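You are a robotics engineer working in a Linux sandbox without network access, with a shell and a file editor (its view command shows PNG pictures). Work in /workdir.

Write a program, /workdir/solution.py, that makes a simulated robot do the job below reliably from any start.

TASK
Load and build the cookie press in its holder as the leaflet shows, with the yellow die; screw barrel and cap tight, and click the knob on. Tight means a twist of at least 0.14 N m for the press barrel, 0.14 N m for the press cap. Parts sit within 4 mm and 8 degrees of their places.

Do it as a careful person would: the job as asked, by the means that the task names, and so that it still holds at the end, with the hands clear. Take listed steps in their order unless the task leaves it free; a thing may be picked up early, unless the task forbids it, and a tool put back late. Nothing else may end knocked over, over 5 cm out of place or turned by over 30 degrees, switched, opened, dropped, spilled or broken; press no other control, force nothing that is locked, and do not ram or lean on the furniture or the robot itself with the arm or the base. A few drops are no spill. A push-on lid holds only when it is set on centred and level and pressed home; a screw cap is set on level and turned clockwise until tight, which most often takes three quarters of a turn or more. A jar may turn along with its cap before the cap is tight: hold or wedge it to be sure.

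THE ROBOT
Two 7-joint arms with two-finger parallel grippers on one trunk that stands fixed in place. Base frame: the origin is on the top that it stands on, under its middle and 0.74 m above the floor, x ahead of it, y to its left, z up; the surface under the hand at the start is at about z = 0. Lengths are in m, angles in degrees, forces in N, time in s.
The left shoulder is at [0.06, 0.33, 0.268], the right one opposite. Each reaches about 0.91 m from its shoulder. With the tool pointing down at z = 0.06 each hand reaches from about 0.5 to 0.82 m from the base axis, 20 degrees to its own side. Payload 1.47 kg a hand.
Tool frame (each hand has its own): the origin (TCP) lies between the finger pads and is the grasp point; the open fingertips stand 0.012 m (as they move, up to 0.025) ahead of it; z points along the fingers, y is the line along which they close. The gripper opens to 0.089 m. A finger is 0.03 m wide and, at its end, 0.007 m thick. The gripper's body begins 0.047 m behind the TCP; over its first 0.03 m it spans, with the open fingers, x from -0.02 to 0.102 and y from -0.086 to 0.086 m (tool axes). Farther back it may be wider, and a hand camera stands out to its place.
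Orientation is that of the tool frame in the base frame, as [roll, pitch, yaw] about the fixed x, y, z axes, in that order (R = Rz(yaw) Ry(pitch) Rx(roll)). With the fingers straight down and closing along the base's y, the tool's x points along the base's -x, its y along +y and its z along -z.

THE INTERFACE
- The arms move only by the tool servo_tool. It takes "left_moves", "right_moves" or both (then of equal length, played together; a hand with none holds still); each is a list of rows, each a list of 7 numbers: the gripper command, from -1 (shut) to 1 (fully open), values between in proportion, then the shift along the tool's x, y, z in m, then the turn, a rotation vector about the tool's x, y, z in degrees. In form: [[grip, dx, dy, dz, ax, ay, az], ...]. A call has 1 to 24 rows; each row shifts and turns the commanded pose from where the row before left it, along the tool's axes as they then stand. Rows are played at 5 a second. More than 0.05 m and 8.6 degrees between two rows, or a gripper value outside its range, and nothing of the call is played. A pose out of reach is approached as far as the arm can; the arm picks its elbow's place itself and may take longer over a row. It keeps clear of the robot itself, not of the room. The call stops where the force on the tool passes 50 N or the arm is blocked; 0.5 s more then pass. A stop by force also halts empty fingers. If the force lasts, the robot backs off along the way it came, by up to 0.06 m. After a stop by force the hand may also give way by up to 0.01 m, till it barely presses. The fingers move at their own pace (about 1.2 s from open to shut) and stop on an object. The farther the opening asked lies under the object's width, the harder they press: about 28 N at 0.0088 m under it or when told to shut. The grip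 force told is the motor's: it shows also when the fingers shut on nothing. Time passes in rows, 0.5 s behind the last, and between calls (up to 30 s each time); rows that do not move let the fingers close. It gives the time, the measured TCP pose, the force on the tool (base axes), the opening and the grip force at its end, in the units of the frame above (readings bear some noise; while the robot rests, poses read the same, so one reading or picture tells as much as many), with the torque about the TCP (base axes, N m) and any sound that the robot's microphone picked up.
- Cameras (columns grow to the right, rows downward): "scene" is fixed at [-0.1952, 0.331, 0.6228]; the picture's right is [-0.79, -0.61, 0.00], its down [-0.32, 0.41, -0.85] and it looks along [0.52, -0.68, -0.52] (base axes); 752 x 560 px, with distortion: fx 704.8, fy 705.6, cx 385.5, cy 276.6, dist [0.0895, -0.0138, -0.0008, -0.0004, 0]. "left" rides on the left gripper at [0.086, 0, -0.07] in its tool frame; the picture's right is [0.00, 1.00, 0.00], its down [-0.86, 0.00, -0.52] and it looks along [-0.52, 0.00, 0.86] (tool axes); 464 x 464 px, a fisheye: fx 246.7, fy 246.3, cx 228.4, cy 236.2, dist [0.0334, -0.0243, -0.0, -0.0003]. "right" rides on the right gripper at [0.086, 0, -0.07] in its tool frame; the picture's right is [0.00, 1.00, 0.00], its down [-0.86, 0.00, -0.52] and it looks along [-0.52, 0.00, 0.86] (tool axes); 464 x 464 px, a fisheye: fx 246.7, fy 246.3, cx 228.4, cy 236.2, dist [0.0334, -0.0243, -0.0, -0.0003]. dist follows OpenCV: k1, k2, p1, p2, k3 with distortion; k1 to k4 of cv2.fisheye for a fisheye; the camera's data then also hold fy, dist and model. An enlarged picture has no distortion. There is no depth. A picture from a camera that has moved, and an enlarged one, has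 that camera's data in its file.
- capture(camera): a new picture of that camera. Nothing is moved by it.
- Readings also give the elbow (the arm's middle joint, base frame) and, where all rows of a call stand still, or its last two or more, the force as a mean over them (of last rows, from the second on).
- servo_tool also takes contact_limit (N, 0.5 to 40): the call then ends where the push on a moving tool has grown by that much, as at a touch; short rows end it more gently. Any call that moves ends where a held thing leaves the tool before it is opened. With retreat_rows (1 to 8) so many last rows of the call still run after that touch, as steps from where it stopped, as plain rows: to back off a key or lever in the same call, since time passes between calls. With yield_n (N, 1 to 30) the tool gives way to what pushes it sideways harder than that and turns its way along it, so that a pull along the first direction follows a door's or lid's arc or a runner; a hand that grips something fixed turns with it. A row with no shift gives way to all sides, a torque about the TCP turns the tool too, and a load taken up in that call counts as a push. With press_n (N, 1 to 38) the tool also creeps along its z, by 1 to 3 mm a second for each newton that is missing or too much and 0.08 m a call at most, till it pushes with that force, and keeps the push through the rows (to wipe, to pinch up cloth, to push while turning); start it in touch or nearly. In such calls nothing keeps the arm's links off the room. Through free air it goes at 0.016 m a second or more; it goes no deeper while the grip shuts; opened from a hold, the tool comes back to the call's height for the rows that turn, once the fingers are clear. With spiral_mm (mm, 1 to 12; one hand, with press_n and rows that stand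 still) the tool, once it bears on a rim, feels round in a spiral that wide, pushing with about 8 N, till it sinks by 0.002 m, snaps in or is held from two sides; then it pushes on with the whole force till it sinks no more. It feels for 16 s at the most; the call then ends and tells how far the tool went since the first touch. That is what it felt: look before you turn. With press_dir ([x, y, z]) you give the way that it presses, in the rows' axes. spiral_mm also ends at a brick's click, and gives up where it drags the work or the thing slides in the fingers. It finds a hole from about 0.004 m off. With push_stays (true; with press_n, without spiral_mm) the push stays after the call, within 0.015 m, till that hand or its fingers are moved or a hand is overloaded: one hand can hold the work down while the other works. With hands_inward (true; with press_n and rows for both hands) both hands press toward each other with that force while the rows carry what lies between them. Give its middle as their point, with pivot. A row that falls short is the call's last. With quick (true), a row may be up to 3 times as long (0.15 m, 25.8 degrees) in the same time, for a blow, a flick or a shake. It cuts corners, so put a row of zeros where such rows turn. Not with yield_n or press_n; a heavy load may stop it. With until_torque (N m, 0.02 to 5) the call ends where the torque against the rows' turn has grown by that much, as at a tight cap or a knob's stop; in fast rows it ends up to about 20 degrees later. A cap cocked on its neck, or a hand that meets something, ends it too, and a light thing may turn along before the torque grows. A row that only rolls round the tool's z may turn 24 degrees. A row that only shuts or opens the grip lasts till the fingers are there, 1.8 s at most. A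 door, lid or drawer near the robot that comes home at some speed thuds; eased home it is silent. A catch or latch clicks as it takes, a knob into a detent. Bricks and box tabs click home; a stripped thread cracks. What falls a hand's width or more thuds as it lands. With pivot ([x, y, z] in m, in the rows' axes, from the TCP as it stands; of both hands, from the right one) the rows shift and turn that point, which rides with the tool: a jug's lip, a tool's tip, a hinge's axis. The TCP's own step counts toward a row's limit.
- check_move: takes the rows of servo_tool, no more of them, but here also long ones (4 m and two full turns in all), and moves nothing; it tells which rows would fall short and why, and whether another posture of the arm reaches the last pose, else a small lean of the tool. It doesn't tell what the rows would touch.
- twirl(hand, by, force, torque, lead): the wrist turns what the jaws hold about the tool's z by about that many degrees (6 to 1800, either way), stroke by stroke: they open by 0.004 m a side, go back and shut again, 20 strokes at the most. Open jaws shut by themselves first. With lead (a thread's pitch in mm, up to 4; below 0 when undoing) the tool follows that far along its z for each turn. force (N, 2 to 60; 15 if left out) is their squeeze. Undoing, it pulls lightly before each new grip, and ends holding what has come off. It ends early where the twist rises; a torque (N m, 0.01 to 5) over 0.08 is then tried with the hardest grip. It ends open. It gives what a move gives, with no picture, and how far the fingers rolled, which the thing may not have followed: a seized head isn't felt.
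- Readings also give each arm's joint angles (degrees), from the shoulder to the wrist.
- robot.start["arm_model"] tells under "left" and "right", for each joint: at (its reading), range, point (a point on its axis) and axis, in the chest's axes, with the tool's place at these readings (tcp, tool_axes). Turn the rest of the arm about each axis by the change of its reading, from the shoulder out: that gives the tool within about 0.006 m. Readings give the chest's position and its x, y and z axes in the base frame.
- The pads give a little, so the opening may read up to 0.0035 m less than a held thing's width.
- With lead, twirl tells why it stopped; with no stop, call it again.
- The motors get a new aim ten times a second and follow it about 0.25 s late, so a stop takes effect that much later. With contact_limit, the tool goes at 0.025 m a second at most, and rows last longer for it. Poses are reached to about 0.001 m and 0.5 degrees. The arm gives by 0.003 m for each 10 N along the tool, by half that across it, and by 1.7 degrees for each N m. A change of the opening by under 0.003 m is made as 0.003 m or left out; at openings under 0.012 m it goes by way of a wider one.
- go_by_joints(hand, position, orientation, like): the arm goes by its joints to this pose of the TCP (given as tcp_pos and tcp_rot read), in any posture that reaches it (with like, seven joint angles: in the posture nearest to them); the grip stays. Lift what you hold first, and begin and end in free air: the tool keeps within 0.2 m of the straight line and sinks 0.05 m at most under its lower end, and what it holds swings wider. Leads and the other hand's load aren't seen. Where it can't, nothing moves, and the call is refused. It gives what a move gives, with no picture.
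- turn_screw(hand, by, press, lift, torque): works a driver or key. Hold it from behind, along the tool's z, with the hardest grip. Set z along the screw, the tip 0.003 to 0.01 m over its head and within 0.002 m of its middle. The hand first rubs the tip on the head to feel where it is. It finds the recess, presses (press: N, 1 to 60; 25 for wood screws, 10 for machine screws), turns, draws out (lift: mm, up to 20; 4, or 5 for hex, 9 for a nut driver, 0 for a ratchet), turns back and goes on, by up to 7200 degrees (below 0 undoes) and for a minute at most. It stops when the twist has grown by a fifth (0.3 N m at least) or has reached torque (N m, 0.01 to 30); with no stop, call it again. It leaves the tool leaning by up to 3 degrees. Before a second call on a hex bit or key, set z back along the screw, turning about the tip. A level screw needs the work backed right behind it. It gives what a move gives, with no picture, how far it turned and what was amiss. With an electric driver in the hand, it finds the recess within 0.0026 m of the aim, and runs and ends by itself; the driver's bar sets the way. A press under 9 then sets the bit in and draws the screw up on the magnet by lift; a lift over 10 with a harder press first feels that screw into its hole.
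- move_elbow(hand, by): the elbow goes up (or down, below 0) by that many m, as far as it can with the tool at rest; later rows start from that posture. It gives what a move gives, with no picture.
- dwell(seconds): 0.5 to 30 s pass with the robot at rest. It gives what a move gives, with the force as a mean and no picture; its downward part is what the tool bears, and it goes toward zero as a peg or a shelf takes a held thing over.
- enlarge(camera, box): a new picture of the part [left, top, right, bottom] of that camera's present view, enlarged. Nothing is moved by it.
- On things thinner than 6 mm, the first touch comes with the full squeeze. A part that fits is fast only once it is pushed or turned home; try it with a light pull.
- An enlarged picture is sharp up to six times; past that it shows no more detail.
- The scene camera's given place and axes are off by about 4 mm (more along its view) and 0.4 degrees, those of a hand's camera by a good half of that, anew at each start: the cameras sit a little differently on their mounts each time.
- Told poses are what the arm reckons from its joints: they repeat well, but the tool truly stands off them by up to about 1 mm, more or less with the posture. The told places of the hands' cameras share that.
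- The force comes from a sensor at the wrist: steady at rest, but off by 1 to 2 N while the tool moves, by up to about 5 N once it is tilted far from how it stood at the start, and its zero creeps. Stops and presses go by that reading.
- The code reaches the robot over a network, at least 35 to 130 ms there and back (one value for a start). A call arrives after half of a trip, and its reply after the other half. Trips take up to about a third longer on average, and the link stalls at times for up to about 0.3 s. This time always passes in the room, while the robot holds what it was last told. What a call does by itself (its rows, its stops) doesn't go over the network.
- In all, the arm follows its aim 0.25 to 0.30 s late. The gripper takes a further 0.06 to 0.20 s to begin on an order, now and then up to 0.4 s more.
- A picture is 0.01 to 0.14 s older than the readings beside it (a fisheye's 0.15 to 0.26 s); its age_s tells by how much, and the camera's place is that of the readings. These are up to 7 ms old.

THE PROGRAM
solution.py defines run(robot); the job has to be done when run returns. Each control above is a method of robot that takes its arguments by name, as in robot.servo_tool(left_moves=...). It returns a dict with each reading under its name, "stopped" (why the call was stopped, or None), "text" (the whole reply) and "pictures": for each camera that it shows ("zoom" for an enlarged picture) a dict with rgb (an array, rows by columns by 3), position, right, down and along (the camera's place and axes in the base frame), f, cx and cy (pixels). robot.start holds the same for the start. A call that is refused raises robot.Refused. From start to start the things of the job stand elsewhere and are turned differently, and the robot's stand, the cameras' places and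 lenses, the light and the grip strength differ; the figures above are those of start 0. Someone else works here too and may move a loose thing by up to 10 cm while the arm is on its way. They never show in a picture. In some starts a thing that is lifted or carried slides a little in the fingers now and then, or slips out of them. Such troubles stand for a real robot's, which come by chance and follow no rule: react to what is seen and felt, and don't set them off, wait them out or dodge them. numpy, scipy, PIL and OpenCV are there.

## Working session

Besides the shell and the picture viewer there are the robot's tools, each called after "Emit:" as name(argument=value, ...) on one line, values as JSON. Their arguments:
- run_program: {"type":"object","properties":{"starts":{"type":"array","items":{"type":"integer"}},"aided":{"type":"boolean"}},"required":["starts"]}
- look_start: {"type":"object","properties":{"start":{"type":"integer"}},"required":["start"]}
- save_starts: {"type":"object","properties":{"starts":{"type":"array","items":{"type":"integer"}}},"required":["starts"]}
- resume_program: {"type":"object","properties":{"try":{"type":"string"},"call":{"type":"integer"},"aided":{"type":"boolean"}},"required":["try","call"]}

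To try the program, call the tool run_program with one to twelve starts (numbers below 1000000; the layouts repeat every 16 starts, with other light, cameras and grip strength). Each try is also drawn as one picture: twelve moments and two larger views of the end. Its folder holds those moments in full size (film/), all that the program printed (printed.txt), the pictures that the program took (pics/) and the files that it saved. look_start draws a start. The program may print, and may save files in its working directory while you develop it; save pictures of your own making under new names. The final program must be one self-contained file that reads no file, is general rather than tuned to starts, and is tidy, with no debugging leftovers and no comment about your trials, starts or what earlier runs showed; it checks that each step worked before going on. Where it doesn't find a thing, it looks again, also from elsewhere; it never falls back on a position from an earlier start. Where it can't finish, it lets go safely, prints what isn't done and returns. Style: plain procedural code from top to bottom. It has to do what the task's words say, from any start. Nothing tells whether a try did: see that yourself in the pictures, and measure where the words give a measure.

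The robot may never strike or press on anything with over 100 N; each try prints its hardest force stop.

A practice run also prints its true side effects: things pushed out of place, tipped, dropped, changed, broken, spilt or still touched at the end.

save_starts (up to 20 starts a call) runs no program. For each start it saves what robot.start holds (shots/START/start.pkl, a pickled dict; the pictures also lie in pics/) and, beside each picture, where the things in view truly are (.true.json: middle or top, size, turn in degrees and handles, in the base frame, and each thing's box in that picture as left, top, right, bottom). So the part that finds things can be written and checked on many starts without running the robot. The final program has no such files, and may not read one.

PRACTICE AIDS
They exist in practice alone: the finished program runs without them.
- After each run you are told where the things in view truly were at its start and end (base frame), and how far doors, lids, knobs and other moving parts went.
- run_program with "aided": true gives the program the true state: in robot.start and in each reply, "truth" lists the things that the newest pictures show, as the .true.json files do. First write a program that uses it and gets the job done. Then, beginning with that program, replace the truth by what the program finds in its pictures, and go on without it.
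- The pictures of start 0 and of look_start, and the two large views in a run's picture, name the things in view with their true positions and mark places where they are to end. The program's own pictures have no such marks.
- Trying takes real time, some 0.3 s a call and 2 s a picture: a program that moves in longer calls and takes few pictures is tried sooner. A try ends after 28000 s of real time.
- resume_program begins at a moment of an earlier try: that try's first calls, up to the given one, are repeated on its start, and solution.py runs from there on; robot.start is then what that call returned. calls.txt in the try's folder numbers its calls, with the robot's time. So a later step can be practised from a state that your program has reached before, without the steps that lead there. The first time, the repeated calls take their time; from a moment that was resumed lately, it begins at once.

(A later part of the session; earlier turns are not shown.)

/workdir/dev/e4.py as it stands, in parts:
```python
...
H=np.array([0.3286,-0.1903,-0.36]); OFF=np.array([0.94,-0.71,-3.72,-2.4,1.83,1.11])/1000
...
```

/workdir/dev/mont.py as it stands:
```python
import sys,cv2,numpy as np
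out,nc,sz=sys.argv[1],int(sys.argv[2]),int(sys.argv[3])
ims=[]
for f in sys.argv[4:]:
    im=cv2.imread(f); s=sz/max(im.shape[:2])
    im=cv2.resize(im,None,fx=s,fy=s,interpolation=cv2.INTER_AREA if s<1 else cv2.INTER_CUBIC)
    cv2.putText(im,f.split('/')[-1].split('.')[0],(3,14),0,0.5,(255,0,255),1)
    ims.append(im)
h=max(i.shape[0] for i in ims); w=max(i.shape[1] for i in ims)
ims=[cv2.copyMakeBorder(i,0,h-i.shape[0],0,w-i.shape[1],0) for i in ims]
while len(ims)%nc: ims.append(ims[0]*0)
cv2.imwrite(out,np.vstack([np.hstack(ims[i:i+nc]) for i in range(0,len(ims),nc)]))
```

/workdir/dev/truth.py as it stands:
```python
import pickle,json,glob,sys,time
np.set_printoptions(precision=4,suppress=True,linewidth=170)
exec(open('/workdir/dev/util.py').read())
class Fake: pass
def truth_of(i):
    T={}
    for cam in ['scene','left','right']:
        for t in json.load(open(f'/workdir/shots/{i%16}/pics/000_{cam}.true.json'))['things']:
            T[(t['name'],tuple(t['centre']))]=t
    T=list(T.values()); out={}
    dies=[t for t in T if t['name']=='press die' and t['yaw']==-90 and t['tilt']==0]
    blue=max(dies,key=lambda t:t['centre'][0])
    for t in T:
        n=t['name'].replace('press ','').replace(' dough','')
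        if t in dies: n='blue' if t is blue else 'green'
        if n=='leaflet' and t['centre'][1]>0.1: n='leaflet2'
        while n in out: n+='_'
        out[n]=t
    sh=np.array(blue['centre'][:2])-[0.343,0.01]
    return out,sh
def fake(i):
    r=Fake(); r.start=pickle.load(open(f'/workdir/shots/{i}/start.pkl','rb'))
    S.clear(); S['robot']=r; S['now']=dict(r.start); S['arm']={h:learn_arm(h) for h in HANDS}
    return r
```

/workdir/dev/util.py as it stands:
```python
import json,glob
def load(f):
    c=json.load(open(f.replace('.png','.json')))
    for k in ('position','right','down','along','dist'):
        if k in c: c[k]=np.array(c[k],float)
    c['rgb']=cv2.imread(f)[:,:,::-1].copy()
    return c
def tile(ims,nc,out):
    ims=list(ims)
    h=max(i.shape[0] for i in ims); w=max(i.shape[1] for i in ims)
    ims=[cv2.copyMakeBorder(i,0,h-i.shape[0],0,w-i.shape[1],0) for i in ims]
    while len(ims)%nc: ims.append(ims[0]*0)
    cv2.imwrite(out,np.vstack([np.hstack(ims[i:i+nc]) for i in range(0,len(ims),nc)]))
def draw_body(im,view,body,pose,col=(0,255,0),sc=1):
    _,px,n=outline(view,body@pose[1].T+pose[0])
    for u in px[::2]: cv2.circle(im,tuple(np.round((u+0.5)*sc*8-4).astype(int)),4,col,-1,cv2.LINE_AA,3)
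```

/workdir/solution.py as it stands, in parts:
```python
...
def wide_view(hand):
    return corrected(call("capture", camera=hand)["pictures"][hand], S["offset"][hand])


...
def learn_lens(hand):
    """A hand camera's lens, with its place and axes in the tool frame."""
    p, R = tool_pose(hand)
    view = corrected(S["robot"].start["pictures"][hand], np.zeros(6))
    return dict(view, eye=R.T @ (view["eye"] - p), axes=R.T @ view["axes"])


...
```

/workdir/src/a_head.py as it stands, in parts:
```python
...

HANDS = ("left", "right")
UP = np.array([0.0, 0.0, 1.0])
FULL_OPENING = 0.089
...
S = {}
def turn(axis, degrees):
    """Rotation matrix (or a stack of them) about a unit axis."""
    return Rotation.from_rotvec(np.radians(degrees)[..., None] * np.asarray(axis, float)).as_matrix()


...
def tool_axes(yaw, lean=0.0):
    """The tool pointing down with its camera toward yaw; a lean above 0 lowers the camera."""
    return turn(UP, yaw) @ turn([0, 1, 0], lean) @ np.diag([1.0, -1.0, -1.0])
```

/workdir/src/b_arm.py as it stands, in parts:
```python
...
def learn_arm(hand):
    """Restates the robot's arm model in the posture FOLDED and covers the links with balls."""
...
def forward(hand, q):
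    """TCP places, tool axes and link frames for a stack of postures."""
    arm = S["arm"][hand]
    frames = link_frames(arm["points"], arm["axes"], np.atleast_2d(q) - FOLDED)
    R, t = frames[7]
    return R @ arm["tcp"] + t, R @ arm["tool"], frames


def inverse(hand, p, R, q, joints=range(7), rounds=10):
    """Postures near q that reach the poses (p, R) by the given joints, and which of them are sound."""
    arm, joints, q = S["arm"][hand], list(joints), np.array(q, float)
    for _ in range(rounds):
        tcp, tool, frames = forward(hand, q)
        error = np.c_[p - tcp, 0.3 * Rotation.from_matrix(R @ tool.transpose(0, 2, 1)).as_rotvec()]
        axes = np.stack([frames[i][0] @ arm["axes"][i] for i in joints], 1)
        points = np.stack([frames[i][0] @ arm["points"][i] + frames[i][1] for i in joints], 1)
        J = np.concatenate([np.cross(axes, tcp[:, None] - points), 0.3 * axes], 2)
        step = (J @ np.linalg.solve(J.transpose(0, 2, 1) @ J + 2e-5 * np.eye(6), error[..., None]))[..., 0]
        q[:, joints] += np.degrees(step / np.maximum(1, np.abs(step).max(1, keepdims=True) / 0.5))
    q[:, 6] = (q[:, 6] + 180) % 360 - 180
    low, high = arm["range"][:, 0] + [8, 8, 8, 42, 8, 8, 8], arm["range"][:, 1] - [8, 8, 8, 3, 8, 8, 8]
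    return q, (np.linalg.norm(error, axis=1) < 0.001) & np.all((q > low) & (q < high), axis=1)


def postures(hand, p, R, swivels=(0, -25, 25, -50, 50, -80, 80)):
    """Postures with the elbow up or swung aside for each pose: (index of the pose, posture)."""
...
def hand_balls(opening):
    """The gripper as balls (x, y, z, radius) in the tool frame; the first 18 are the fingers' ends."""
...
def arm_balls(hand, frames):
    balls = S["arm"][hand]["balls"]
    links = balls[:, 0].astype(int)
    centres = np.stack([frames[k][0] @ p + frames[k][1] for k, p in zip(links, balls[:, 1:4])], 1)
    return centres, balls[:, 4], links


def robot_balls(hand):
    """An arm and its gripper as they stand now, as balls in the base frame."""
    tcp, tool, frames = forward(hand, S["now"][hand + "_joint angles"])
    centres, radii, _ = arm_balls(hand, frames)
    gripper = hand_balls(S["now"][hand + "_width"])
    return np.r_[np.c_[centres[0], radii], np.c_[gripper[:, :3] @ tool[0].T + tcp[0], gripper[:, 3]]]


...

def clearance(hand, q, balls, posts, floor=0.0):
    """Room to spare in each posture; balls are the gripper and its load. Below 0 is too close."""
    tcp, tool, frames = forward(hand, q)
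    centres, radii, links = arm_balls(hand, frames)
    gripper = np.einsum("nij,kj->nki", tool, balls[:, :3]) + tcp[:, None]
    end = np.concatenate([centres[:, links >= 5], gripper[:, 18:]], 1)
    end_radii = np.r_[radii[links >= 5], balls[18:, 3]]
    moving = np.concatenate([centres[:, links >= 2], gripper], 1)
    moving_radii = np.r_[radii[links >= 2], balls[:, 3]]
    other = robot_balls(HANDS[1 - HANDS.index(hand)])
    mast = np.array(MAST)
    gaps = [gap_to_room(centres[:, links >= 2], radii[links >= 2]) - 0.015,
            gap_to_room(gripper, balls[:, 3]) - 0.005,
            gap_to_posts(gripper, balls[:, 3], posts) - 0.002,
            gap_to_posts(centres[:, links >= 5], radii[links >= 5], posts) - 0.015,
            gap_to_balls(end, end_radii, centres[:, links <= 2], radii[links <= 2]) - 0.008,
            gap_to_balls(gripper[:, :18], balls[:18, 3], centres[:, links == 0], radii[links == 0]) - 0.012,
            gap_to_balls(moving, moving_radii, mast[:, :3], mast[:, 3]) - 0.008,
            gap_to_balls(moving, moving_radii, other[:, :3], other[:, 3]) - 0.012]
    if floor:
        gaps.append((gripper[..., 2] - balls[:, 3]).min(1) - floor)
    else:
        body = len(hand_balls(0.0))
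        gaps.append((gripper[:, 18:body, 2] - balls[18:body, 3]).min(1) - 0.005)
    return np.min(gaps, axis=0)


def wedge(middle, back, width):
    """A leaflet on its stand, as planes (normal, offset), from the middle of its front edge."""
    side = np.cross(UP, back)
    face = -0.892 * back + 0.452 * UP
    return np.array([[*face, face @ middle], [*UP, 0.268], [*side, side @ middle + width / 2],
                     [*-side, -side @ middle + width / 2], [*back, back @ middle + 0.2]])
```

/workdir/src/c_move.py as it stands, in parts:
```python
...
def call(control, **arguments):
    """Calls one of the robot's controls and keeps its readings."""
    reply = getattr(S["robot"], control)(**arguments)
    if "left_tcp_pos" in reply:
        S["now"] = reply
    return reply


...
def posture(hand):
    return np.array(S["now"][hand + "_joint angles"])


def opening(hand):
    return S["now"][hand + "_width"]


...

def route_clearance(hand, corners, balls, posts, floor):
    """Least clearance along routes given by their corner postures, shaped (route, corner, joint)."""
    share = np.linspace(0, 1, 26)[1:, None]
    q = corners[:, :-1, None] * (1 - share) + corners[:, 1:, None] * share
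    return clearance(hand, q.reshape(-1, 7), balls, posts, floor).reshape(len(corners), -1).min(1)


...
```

```bash
cd /workdir; cat > dev/t.py <<'EOF'
exec(open('/workdir/dev/truth.py').read())
def room(i):
    T,sh=truth_of(i); S['walls']=[np.array([[0,1,0,-0.54+sh[1]]])]
    back=turn(UP,float(T['leaflet']['yaw']+90))[:,0]
    S['leaflets']=[wedge(np.r_[T['leaflet']['centre'][:2],0]-0.0965*back,back,0.42)]
    return T,sh
PARK={'left':[0,-30,0,130,0,80,0],'right':[0,-15,0,90,0,105,0]}
for i in (0,2,6,8,10,11,15):
    fake(i); T,sh=room(i); H=np.array([0.3285,-0.19])+sh
    posts=[(*H,0.028,0.119),(*H,0.06,0.021)]
    for V,Hh in (('right','left'),('left','right')):
        S['now'][Hh+'_joint angles']=PARK[Hh]; S['now'][V+'_joint angles']=PARK[V]
        R=np.array([tool_axes(float(y)) for y in range(0,360,15)])
        k,qv=postures(V,np.r_[H,0.19],R); cv=clearance(V,qv,hand_balls(0.04),posts)
        yl=[(y,l) for y in range(0,360,15) for l in (-90,-80,-70)]
        R=np.array([tool_axes(float(y),float(l)) for y,l in yl])
        t=time.time(); kh,qh=postures(Hh,np.r_[H,0.139]-0.008*R[:,:,2],R); t=time.time()-t
        ch=clearance(Hh,qh,hand_balls(0.03),[(*H,0.028,0.112),(*H,0.06,0.021)])
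        best=[]
        for j in np.where(ch>0.002)[0]:
            S['now'][Hh+'_joint angles']=qh[j]; S['now'][Hh+'_width']=0.01
            ok=cv>0
            if not ok.any(): continue
            c=clearance(V,qv[ok],hand_balls(0.04),posts); m=np.argmax(c)
            best.append((round(c[m],3),round(ch[j],3),int((c>-0.004).sum()),yl[kh[j]],qh[j].round(),k[ok][m]*15,qv[ok][m].round()))
        best.sort(key=lambda b:-b[2])
        print(i,H.round(3),'V',V,'nV',(cv>0).sum(),'nH',len(qh),(ch>0.002).sum(),'pairs',sum(b[2]>0 for b in best), 'yaws',sorted({b[3][0] for b in best if b[2]>0}))
        for b in best[:2]: print('     ',*b)
EOF
cat src/[a-e]_*.py dev/t.py > /tmp/t.py; time python3 /tmp/t.py
```

```text
0 [ 0.328 -0.19 ] V right nV 67 nH 248 127 pairs 71 yaws [0, 210, 225, 240, 255, 270, 285, 300, 315, 330, 345]
      0.001 0.008 44 (0, -90) [  48.   56.   50.  108. -119.  119.  141.] 0 [ 27. -31.   0. 152.   0.  59.  27.]
      0.001 0.008 44 (270, -90) [  47.   26.    0.  134.  135.   76. -166.] 270 [-30. -50.  50. 149.  38.  72.  84.]
0 [ 0.328 -0.19 ] V left nV 110 nH 275 171 pairs 46 yaws [75, 90, 105, 120, 135, 150, 210, 225, 240, 270, 285, 300, 315, 330, 345]
      0.001 0.008 69 (225, -90) [ 88.  96. -80.  86.  16. 135. 105.] 225 [ 42.  26.  25.  91. -12.  65. -65.]
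      0.001 0.008 67 (330, -90) [133.  23. -50. 157. -62.  78. 165.] 330 [63. 24.  0. 92.  0. 64. 33.]
2 [ 0.328 -0.29 ] V right nV 88 nH 223 101 pairs 59 yaws [225, 240, 255, 270, 285, 300, 315, 330]
      0.001 0.008 57 (270, -90) [  56.   35.    0.  117.  143.   67. -163.] 270 [  9. -39.   0. 157.   0.  62.  99.]
      0.001 0.005 57 (270, -90) [  80.   38.  -25.  118.  149.   75. -154.] 270 [-19. -43.  25. 156.  18.  65.  82.]
2 [ 0.328 -0.29 ] V left nV 90 nH 260 172 pairs 48 yaws [60, 75, 90, 105, 120, 135, 225, 240, 270, 285, 300, 315, 330]
      0.001 0.008 58 (300, -90) [116.  27. -50. 152. -48.  81. 160.] 300 [ 54.  49.  25.  55. -19.  80.  14.]
      0.001 0.008 55 (225, -90) [ 90. 100. -80. 104.  16. 120.  98.] 225 [ 67.  46.   0.  56.  -0.  78. -68.]
6 [ 0.278 -0.14 ] V right nV 44 nH 264 99 pairs 45 yaws [15, 210, 225, 240, 255, 270, 315]
      0.001 0.006 30 (15, -90) [  56.   58.   50.  102. -101.  131.  148.] 15 [ 14. -38.  25. 154.  17.  63.  11.]
      0.001 0.008 29 (270, -90) [  72.   20.  -25.  149.  139.   86. -165.] 270 [ 14. -38.  25. 154.  17.  63. 116.]
6 [ 0.278 -0.14 ] V left nV 134 nH 268 124 pairs 24 yaws [0, 90, 105, 120, 135, 150, 210, 225, 240, 255, 270, 300, 315]
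      0.001 0.008 80 (135, -90) [  -1.   28.    0.  130.   46.  105. -164.] 135 [  88.   12.  -25.  110.    6.   59. -164.]
      -0.001 0.008 46 (255, -90) [   6.   93.   80.   87.  -32.  160. -121.] 240 [ 42.  12.  25. 110.  -6.  60. -51.]
8 [ 0.228 -0.19 ] V right nV 22 nH 255 77 pairs 31 yaws [0, 225, 240, 255, 270, 285, 300]
      0.001 0.004 14 (0, -90) [141.  57. -50. 107. -53.  67. 137.] 0 [ 11. -59.  25. 163.  22.  74.  18.]
      0.001 0.008 14 (270, -90) [  86.   22.  -25.  147.  152.   82. -166.] 270 [ 11. -59.  25. 163.  22.  74. 108.]
8 [ 0.228 -0.19 ] V left nV 110 nH 221 111 pairs 19 yaws [90, 105, 120, 135, 150, 300, 345]
      -0.002 0.007 5 (135, -80) [  -7.   14.    0.  143.   37.   98. -166.] 135 [  94.   18.  -25.  102.    9.   62. -159.]
      -0.002 0.007 5 (135, -80) [ -33.   15.   25.  144.   35.   95. -162.] 135 [  94.   18.  -25.  102.    9.   62. -159.]
10 [ 0.228 -0.14 ] V right nV 22 nH 269 90 pairs 37 yaws [15, 210, 225, 240, 255, 270]
      0.001 0.008 15 (15, -90) [140.  60. -50. 103. -40.  78. 132.] 15 [-16. -73.  50. 155.  47.  89. -12.]
      0.001 0.008 15 (270, -90) [ 108.   24.  -50.  156.  152.   91. -160.] 270 [-16. -73.  50. 155.  47.  89.  93.]
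10 [ 0.228 -0.14 ] V left nV 133 nH 239 89 pairs 19 yaws [0, 105, 120, 135, 150, 210, 225, 240, 255, 270, 285, 300]
      -0.001 0.008 62 (240, -90) [  13.   60.   50.   98.  -17.  134. -149.] 255 [ 94.   8. -25. 114.   4.  58. -38.]
      -0.002 0.008 46 (255, -90) [   4.   95.   80.   95.  -26.  153. -111.] 30 [ 46.   8.  25. 114.  -4.  58. 103.]
11 [ 0.278 -0.19 ] V right nV 45 nH 246 105 pairs 50 yaws [0, 210, 225, 240, 255, 270, 285, 315, 330]
      0.001 0.008 30 (0, -90) [  54.   56.   50.  108. -114.  123.  143.] 0 [  5. -46.  25. 158.  19.  67.  15.]
      0.001 0.008 30 (270, -90) [  78.   25.  -25.  141.  146.   83. -163.] 270 [-31. -70.  50. 154.  46.  87.  79.]
11 [ 0.278 -0.19 ] V left nV 112 nH 249 148 pairs 37 yaws [90, 105, 120, 135, 150, 210, 225, 255, 270, 300, 315, 330, 345]
      0.001 0.008 67 (135, -90) [  -8.   29.    0.  129.   39.  108. -166.] 135 [  67.   20.    0.   98.   -0.   63. -158.]
      -0.002 0.008 25 (255, -90) [  -5.   94.   80.   98.  -31.  159. -117.] 30 [ 46.  22.  25.  98. -10.  63. 104.]
15 [ 0.328 -0.19 ] V right nV 67 nH 248 107 pairs 58 yaws [0, 225, 240, 255, 270, 285, 300, 315, 330, 345]
      0.001 0.008 44 (0, -90) [  48.   56.   50.  108. -119.  119.  141.] 0 [  1. -34.  25. 152.  16.  61.  14.]
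      0.001 0.008 44 (270, -90) [  47.   26.    0.  134.  135.   76. -166.] 270 [-30. -50.  50. 149.  38.  72.  84.]
15 [ 0.328 -0.19 ] V left nV 110 nH 275 143 pairs 40 yaws [75, 90, 105, 120, 135, 225, 270, 285, 300, 315, 330, 345]
      0.001 0.008 67 (330, -90) [133.  23. -50. 157. -62.  78. 165.] 330 [ 83.  26. -25.  91.  12.  65.  25.]
      0.001 0.008 65 (120, -90) [ -14.   29.    0.  129.   49.  105. -164.] 120 [  24.   33.   50.   91.  -27.   69. -161.]
real	0m8.752s
user	0m8.773s
sys	0m0.156s
```

```bash
cd /workdir; cat > dev/t.py <<'EOF'
exec(open('/workdir/dev/truth.py').read())
for i in (0,2,3,6,8,10,11):
    r=fake(i); s=r.start
    print(i,s['left_tcp_pos'],s['right_tcp_pos'],s['left_joint angles'],s['right_joint angles'])
print(S['arm']['left']['range'].T)
for h,q in (('left',[0,-30,0,130,0,80,0]),('right',[0,-15,0,90,0,105,0]),('right',[0,-30,0,90,0,120,0]),('right',[0,-30,0,110,0,100,0])):
    p,R,_=forward(h,q); print(p,R[0][:,2])
EOF
cat src/[a-e]_*.py dev/t.py > /tmp/t.py; time python3 /tmp/t.py
```

```text
0 [0.3884, -0.0535, 0.2901] [0.34, -0.4363, 0.3318] [44.8, 5.0, 4.8, 100.8, -0.4, 74.1, -130.3] [-63.3, -42.1, 28.7, 130.4, 18.8, 88.0, 138.2]
2 [0.3905, -0.0296, 0.2889] [0.4392, -0.4668, 0.245] [43.4, 1.9, 4.1, 104.7, -0.1, 73.4, -132.4] [-72.0, -20.2, 46.9, 127.7, 15.9, 67.3, 146.8]
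3 [0.4556, -0.0817, 0.25] [0.4226, -0.4443, 0.3086] [35.0, 19.4, 13.5, 88.8, -4.7, 72.3, -130.8] [-62.1, -24.9, 36.5, 122.5, 14.8, 78.3, 148.8]
6 [0.3912, 0.0303, 0.2834] [0.4483, -0.3897, 0.2808] [-37.4, 55.2, 111.6, 110.3, -49.9, 94.8, -98.3] [-69.0, -28.0, 50.2, 124.1, 21.8, 75.7, 151.9]
8 [0.4558, -0.0816, 0.2938] [0.3563, -0.3997, 0.3506] [41.7, 18.8, 5.5, 82.0, -1.8, 79.3, -132.7] [-53.7, -39.5, 27.0, 126.4, 16.7, 89.9, 147.6]
10 [0.4628, -0.0049, 0.3245] [0.2537, -0.3872, 0.3144] [30.6, 9.1, 10.2, 90.2, -1.6, 80.9, -139.1] [-51.2, -61.1, 18.5, 143.9, 16.2, 95.6, 139.5]
11 [0.3887, -0.0472, 0.3342] [0.2537, -0.3874, 0.3089] [43.5, 4.2, 5.7, 94.6, -0.5, 81.2, -130.7] [-50.9, -61.4, 18.6, 144.9, 16.4, 94.9, 139.7]
[[-175. -116. -175.   -3. -175.  -95. -175.]
 [ 175.  118.  175.  181.  175.  178.  175.]]
[[0.3856 0.3302 0.318 ]] [-0.0001 -0.0001 -1.    ]
[[ 0.4218 -0.3299  0.4814]] [ 0.0001 -0.0001 -1.    ]
[[ 0.293  -0.3299  0.5396]] [ 0.0001 -0.0001 -1.    ]
[[ 0.359  -0.3299  0.4371]] [ 0.0001 -0.0001 -1.    ]
real	0m0.604s
user	0m0.532s
sys	0m0.124s
```

```bash
cd /workdir; python3 - <<'EOF'
s=open('src/b_arm.py').read()
s=s.replace('''def robot_balls(hand):
    """An arm and its gripper as they stand now, as balls in the base frame."""
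    tcp, tool, frames = forward(hand, S["now"][hand + "_joint angles"])
    centres, radii, _ = arm_balls(hand, frames)
    gripper = hand_balls(S["now"][hand + "_width"])
''','''def robot_balls(hand, q, opening=FULL_OPENING):
    """An arm and its gripper in one posture, as balls in the base frame."""
    tcp, tool, frames = forward(hand, q)
    centres, radii, _ = arm_balls(hand, frames)
    gripper = hand_balls(opening)
''')
s=s.replace('''def clearance(hand, q, balls, posts, floor=0.0):
    """Room to spare in each posture; balls are the gripper and its load. Below 0 is too close."""''','''def clearance(hand, q, balls, posts, other, floor=0.0):
    """Room to spare in each posture; below 0 is too close.

    balls are the gripper and its load, posts the things on the table, other the other arm's balls.
    """''')
s=s.replace('''    other = robot_balls(HANDS[1 - HANDS.index(hand)])
''','')
s=s.replace('''[8, 8, 8, 42, 8, 8, 8], arm["range"][:, 1] - [8, 8, 8, 3, 8, 8, 8]''','''[8, 8, 8, 42, 8, 8, 5], arm["range"][:, 1] - [8, 8, 8, 3, 8, 8, 5]''')
open('src/b_arm.py','w').write(s)
s=open('src/a_head.py').read()
s=s.replace('''HANDS = ("left", "right")
''','''HANDS = ("right", "left")
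OTHER = {"left": "right", "right": "left"}
PARKED = {"left": [0, -30, 0, 130, 0, 80, 0], "right": [0, -40, 0, 80, 0, 140, 0]}
''')
open('src/a_head.py','w').write(s)
s=open('src/c_move.py').read()
a=s.index('def route_clearance'); 
s=s[:a]+'''def route_clearance(hand, corners, *scene):
    """Least clearance along routes given by their corner postures, shaped (route, corner, joint)."""
    share = np.linspace(0, 1, 26)[1:, None]
    q = corners[:, :-1, None] * (1 - share) + corners[:, 1:, None] * share
    return clearance(hand, q.reshape(-1, 7), *scene).reshape(len(corners), -1).min(1)


def find_route(hand, start, goal, balls, posts, other):
    """Corner postures of a clear way through joint space that keeps the hand up, or None."""
    tcp, tool, _ = forward(hand, [start, goal])
    lowest = (np.einsum("nj,kj->nk", tool[:, 2], balls[:, :3]) + tcp[:, 2:] - balls[:, 3]).min()
    scene = balls, posts, other, max(min(S["headroom"], lowest - 0.006), 0.001)
    need = min(0.003, clearance(hand, [start, goal], *scene).min() - 0.001)
    if route_clearance(hand, np.array([[start, goal]]), *scene)[0] >= need:
        return [goal]
    limits = S["arm"][hand]["range"]
    for shares, spread in (([0.5], 8), ([0.5], 18), ([0.1, 0.9], 12), ([0.5], 30), ([0.1, 0.9], 22), ([0.2, 0.8], 35)):
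        vias = start + np.array(shares)[:, None] * (goal - start)
        vias = vias + S["random"].normal(size=(400, len(shares), 7)) * spread * [1, 1, 1, 1, 1, 1, 2.5]
        vias = np.clip(vias, limits[:, 0] + 8, limits[:, 1] - 8)
        vias = vias[clearance(hand, vias.reshape(-1, 7), *scene).reshape(400, -1).min(1) > 0.01][:60]
        if len(vias):
            routes = np.concatenate([np.tile(start, (len(vias), 1, 1)), vias, np.tile(goal, (len(vias), 1, 1))], 1)
            length = np.linalg.norm(np.diff(routes, axis=1) * [1, 1, 1, 1, 1, 1, 0.4], axis=2).sum(1)
            length[route_clearance(hand, routes, *scene) < need] = np.inf
            if np.isfinite(length.min()):
                return list(routes[np.argmin(length), 1:])
    return None


def other_arm(hand):
    """The other arm as it stands now."""
    return robot_balls(OTHER[hand], posture(OTHER[hand]), opening(OTHER[hand]))


def travel(hand, goal, balls, posts):
    """Takes the arm to a posture through free air; tells whether it got there."""
    for _ in range(3):
        route = find_route(hand, posture(hand), np.asarray(goal, float), balls, posts, other_arm(hand))
        if route is None:
            return False
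        try:
            for corner in route:
                start = posture(hand)
                count = int(np.max(np.abs(corner - start) / [35, 35, 35, 35, 45, 45, 170])) + 1
                for q in np.linspace(start, corner, count + 1)[1:]:
                    tcp, tool, _ = forward(hand, q)
                    angles = Rotation.from_matrix(tool[0]).as_euler("xyz", degrees=True)
                    reply = call("go_by_joints", hand=hand, position=tcp[0].tolist(),
                                 orientation=angles.tolist(), like=q.tolist())
                    if reply["stopped"]:
                        print("Stopped on the way:", reply["stopped"])
                        return False
            return True
        except S["robot"].Refused as refusal:
            print("Refused:", refusal)
    return False
'''
open('src/c_move.py','w').write(s)
EOF
cat > dev/e6.py <<'EOF'
def run(robot):
    S.clear(); S.update(robot=robot,now=robot.start,grip={h:1.0 for h in HANDS},offset={h:np.zeros(6) for h in HANDS},random=np.random.default_rng(0),headroom=0.27)
    S['arm']={h:learn_arm(h) for h in HANDS}; S['lens']={h:learn_lens(h) for h in HANDS}
    b=other_arm('left'); S['walls']=[np.array([[0,1,0,(b[:,1]-b[:,3]).min()-0.02]])]; S['leaflets']=[]
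    balls=hand_balls(0.089)
    for hand,spot in (('right',(0.30,-0.28,0.32)),('left',(0.27,-0.02,0.32))):
        print(travel(OTHER[hand],PARKED[OTHER[hand]],balls,[]))
        for yaws in ((150,120),(90,60),(0,-20),(-90,-60)) if hand=='right' else ((-170,-150),(-90,-60),(0,20),(90,60)):
            R=np.array([tool_axes(float(y)) for y in yaws])
            k,q=postures(hand,np.array(spot),R)
            cl=clearance(hand,q,balls,[],other_arm(hand)); sc=np.minimum(cl,0.015)-np.abs(q[:,2])*1e-4-k*0.003
            j=np.argmax(sc); print(hand,yaws[k[j]],q[j].round(),cl[j].round(3),travel(hand,q[j],balls,[]))
            wide_view(hand)
EOF
cat src/[a-e]_*.py dev/e6.py > solution.py
```

```text
(no output)
```

Emit:
run_program(starts=[22,24])

```text
start 22: the program ran to its end; ended at 35 s after 22 calls; force stops 0; side effects: none; picture: runs/015_start22/film.png
truly, at the start (base frame, m): press ring middle [0.376, 0.081, 0.011], turned -56.0 degrees; press die middle [0.246, -0.017, 0.004], turned 32.0 degrees; cocoa dough middle [0.141, -0.128, 0.014], turned 84.0 degrees; vanilla dough middle [0.275, -0.44, 0.014], turned -123.0 degrees; press piston middle [0.357, -0.309, 0.035], turned 135.0 degrees; press barrel middle [0.393, -0.225, 0.022], turned -149.0 degrees; press cap middle [0.405, -0.127, 0.008], turned 128.0 degrees; press knob middle [0.337, 0.0, 0.012], turned 51.0 degrees; leaflet middle [0.572, -0.14, 0.133], turned -90.0 degrees; press die middle [0.293, 0.06, 0.004], turned -90.0 degrees; round mould cup middle [0.358, 0.195, 0.015], turned -90.0 degrees; hexagon mould cup middle [0.278, 0.195, 0.015], turned -106.0 degrees; press die middle [0.208, 0.06, 0.004], turned -90.0 degrees; mould button middle [0.388,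 0.28, 0.008], turned -90.0 degrees; square mould cup middle [0.198, 0.203, 0.015], turned -98.0 degrees
truly, at the end (base frame, m): press ring middle [0.376, 0.081, 0.011], turned -56.0 degrees; press die middle [0.246, -0.017, 0.004], turned 32.0 degrees; cocoa dough middle [0.141, -0.128, 0.014], turned 84.0 degrees; vanilla dough middle [0.275, -0.44, 0.014], turned -123.0 degrees; press piston middle [0.357, -0.309, 0.035], turned 135.0 degrees; press barrel middle [0.393, -0.225, 0.022], turned -149.0 degrees; press cap middle [0.405, -0.127, 0.008], turned 128.0 degrees; press knob middle [0.337, 0.0, 0.012], turned 51.0 degrees; press die middle [0.293, 0.06, 0.004], turned -90.0 degrees; press die middle [0.208, 0.06, 0.004], turned -90.0 degrees; hexagon mould cup middle [0.278, 0.195, 0.015], turned -106.0 degrees; round mould cup middle [0.358, 0.195, 0.015], turned -90.0 degrees; square mould cup middle [0.198, 0.203, 0.015], turned -98.0 degrees; leaflet middle [0.572, -0.14, 0.133], turned -90.0 degrees; mould button middle [0.193, 0.262, 0.008], turned -90.0 degrees; mould button middle [0.388, 0.28, 0.008], turned -90.0 degrees
True
right 150 [ -30.  -54.   25.  139.   20.   92. -164.] 0.1 True
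right 90 [ -30.  -54.   25.  139.   20.   92. -104.] 0.092 True
right 0 [-30. -54.  25. 139.  20.  92. -14.] 0.128 True
right -90 [-30. -54.  25. 139.  20.  92.  76.] 0.092 True
True
left -170 [  59.  -14.    0.  116.   -0.   78. -111.] 0.091 True
left -90 [ 59. -14.   0. 116.  -0.  78. -31.] 0.09 True
left 0 [ 59. -14.   0. 116.  -0.  78.  59.] 0.091 True
left 90 [ 59. -14.   0. 116.  -0.  78. 149.] 0.091 True

start 24: the program ran to its end; ended at 33 s after 22 calls; force stops 0; side effects: none; picture: runs/015_start24/film.png
truly, at the start (base frame, m): press ring middle [0.135, -0.089, 0.011], turned 139.0 degrees; press die middle [0.331, -0.189, 0.004], turned -52.0 degrees; cocoa dough middle [0.366, -0.119, 0.014], turned 126.0 degrees; vanilla dough middle [0.247, -0.048, 0.014], turned 165.0 degrees; press piston middle [0.212, -0.297, 0.035], turned -79.0 degrees; press barrel middle [0.34, 0.064, 0.022], turned 100.0 degrees; press cap middle [0.029, -0.125, 0.008], turned 84.0 degrees; press knob middle [0.285, -0.489, 0.012], turned 4.0 degrees; leaflet middle [0.524, -0.185, 0.133], turned -90.0 degrees; press die middle [0.243, 0.01, 0.004], turned -90.0 degrees; round mould cup middle [0.308, 0.145, 0.015], turned -90.0 degrees; hexagon mould cup middle [0.228, 0.145, 0.015], turned -106.0 degrees; press die middle [0.158, 0.01, 0.004], turned -90.0 degrees; mould button middle [0.338, 0.23, 0.008], turned -90.0 degrees; square mould cup middle [0.148, 0.153, 0.015], turned -98.0 degrees; leaflet middle [0.522, 0.34, 0.133], turned -90.0 degrees
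truly, at the end (base frame, m): press ring middle [0.135, -0.089, 0.011], turned 139.0 degrees; press die middle [0.331, -0.189, 0.004], turned -52.0 degrees; cocoa dough middle [0.366, -0.119, 0.014], turned 126.0 degrees; vanilla dough middle [0.247, -0.048, 0.014], turned 165.0 degrees; press piston middle [0.212, -0.297, 0.035], turned -79.0 degrees; press barrel middle [0.34, 0.064, 0.022], turned 100.0 degrees; press cap middle [0.029, -0.125, 0.008], turned 84.0 degrees; press knob middle [0.285, -0.489, 0.012], turned 4.0 degrees; press die middle [0.243, 0.01, 0.004], turned -90.0 degrees; press die middle [0.158, 0.01, 0.004], turned -90.0 degrees; round mould cup middle [0.308, 0.145, 0.015], turned -90.0 degrees; hexagon mould cup middle [0.228, 0.145, 0.015], turned -106.0 degrees; square mould cup middle [0.148, 0.153, 0.015], turned -98.0 degrees; leaflet middle [0.524, -0.185, 0.133], turned -90.0 degrees; mould button middle [0.338, 0.23, 0.008], turned -90.0 degrees; mould button middle [0.143, 0.212, 0.008], turned -90.0 degrees
True
right 150 [ -30.  -54.   25.  139.   20.   93. -164.] 0.084 True
right 90 [ -30.  -54.   25.  139.   20.   93. -104.] 0.084 True
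right 0 [-30. -54.  25. 139.  20.  93. -14.] 0.084 True
right -90 [-30. -54.  25. 139.  20.  93.  76.] 0.066 True
True
left -170 [  59.  -14.    0.  116.    0.   78. -111.] 0.091 True
left -90 [ 59. -14.   0. 116.   0.  78. -31.] 0.091 True
left 0 [ 59. -14.   0. 116.   0.  78.  59.] 0.091 True
left 90 [ 59. -14.   0. 116.   0.  78. 149.] 0.091 True
```

```bash
cd /workdir; python3 dev/mont.py v/a.png 4 464 $(ls runs/015_start22/pics/*[1-9]*_{right,left}.png | grep -v 000_)
```

```text
(no output)
```

View /workdir/v/a.png

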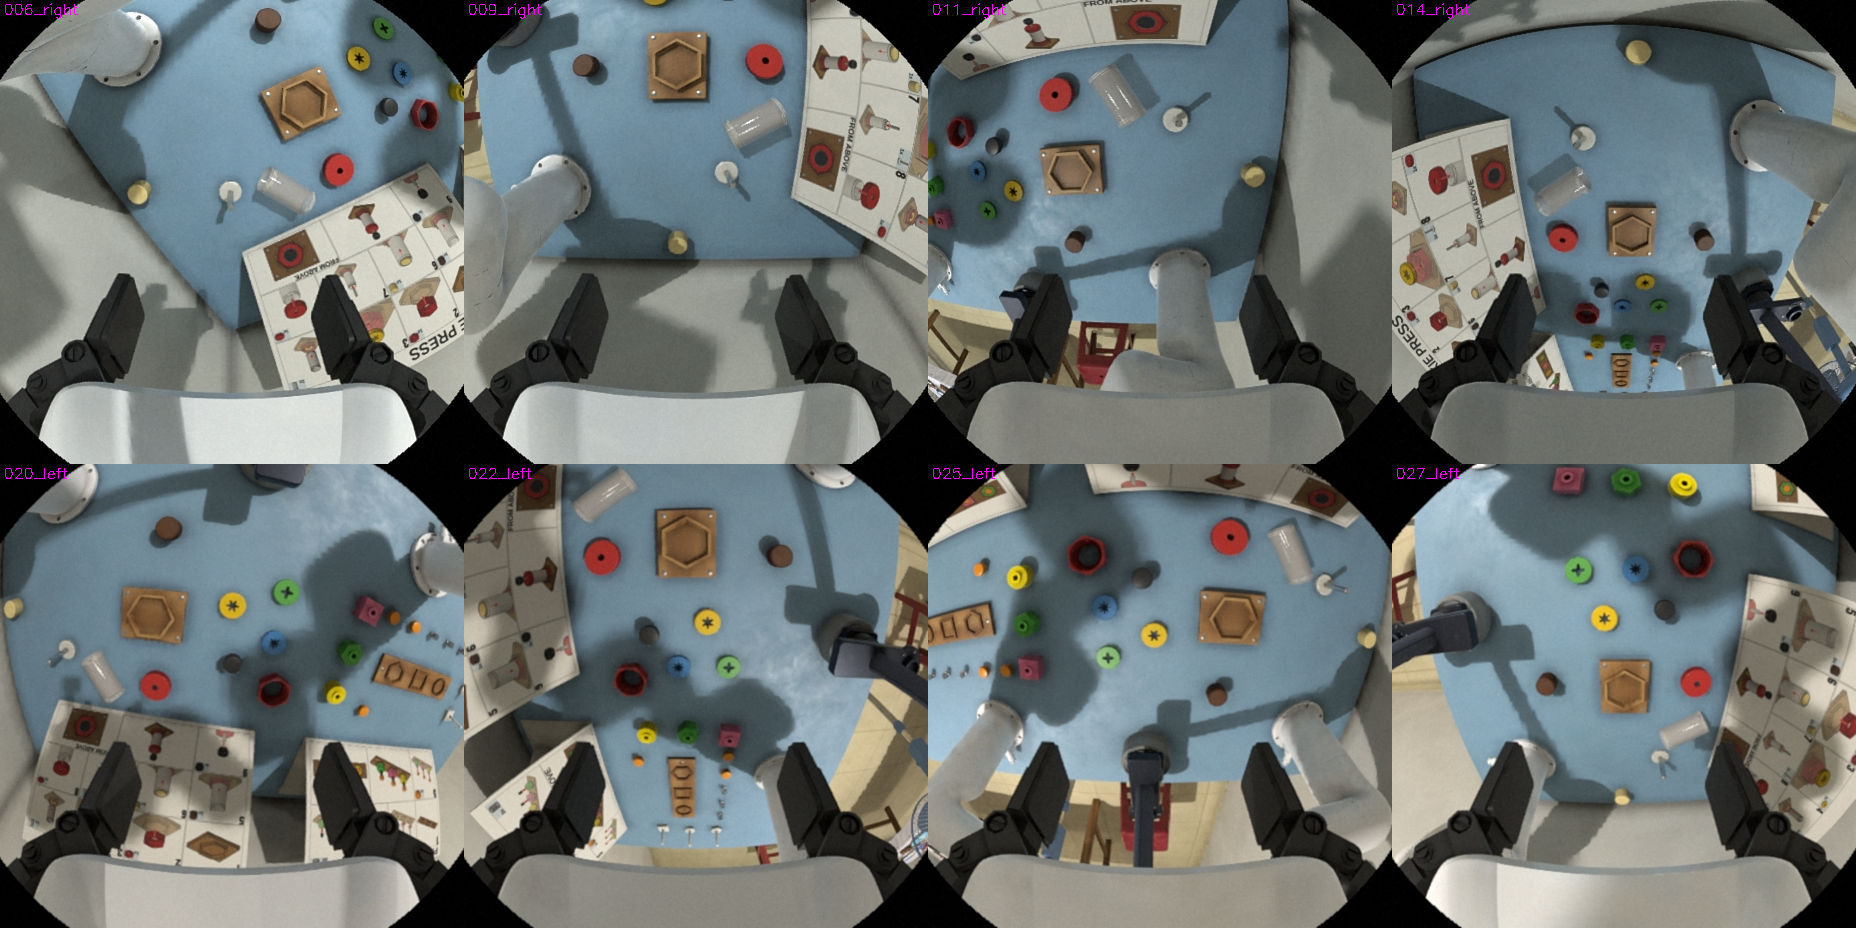

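```bash
cd /workdir; sed -i 's/print(travel(OTHER\[hand\],PARKED\[OTHER\[hand\]\],balls,\[\]))/assert travel(OTHER[hand],PARKED[OTHER[hand]],balls,[])/; s/print(hand,yaws\[k\[j\]\],q\[j\].round(),cl\[j\].round(3),travel(hand,q\[j\],balls,\[\]))/assert travel(hand,q[j],balls,[])/' dev/e6.py; cat src/[a-e]_*.py dev/e6.py > solution.py; tail -5 solution.py
```

```text
            R=np.array([tool_axes(float(y)) for y in yaws])
            k,q=postures(hand,np.array(spot),R)
            cl=clearance(hand,q,balls,[],other_arm(hand)); sc=np.minimum(cl,0.015)-np.abs(q[:,2])*1e-4-k*0.003
            j=np.argmax(sc); assert travel(hand,q[j],balls,[])
            wide_view(hand)
```

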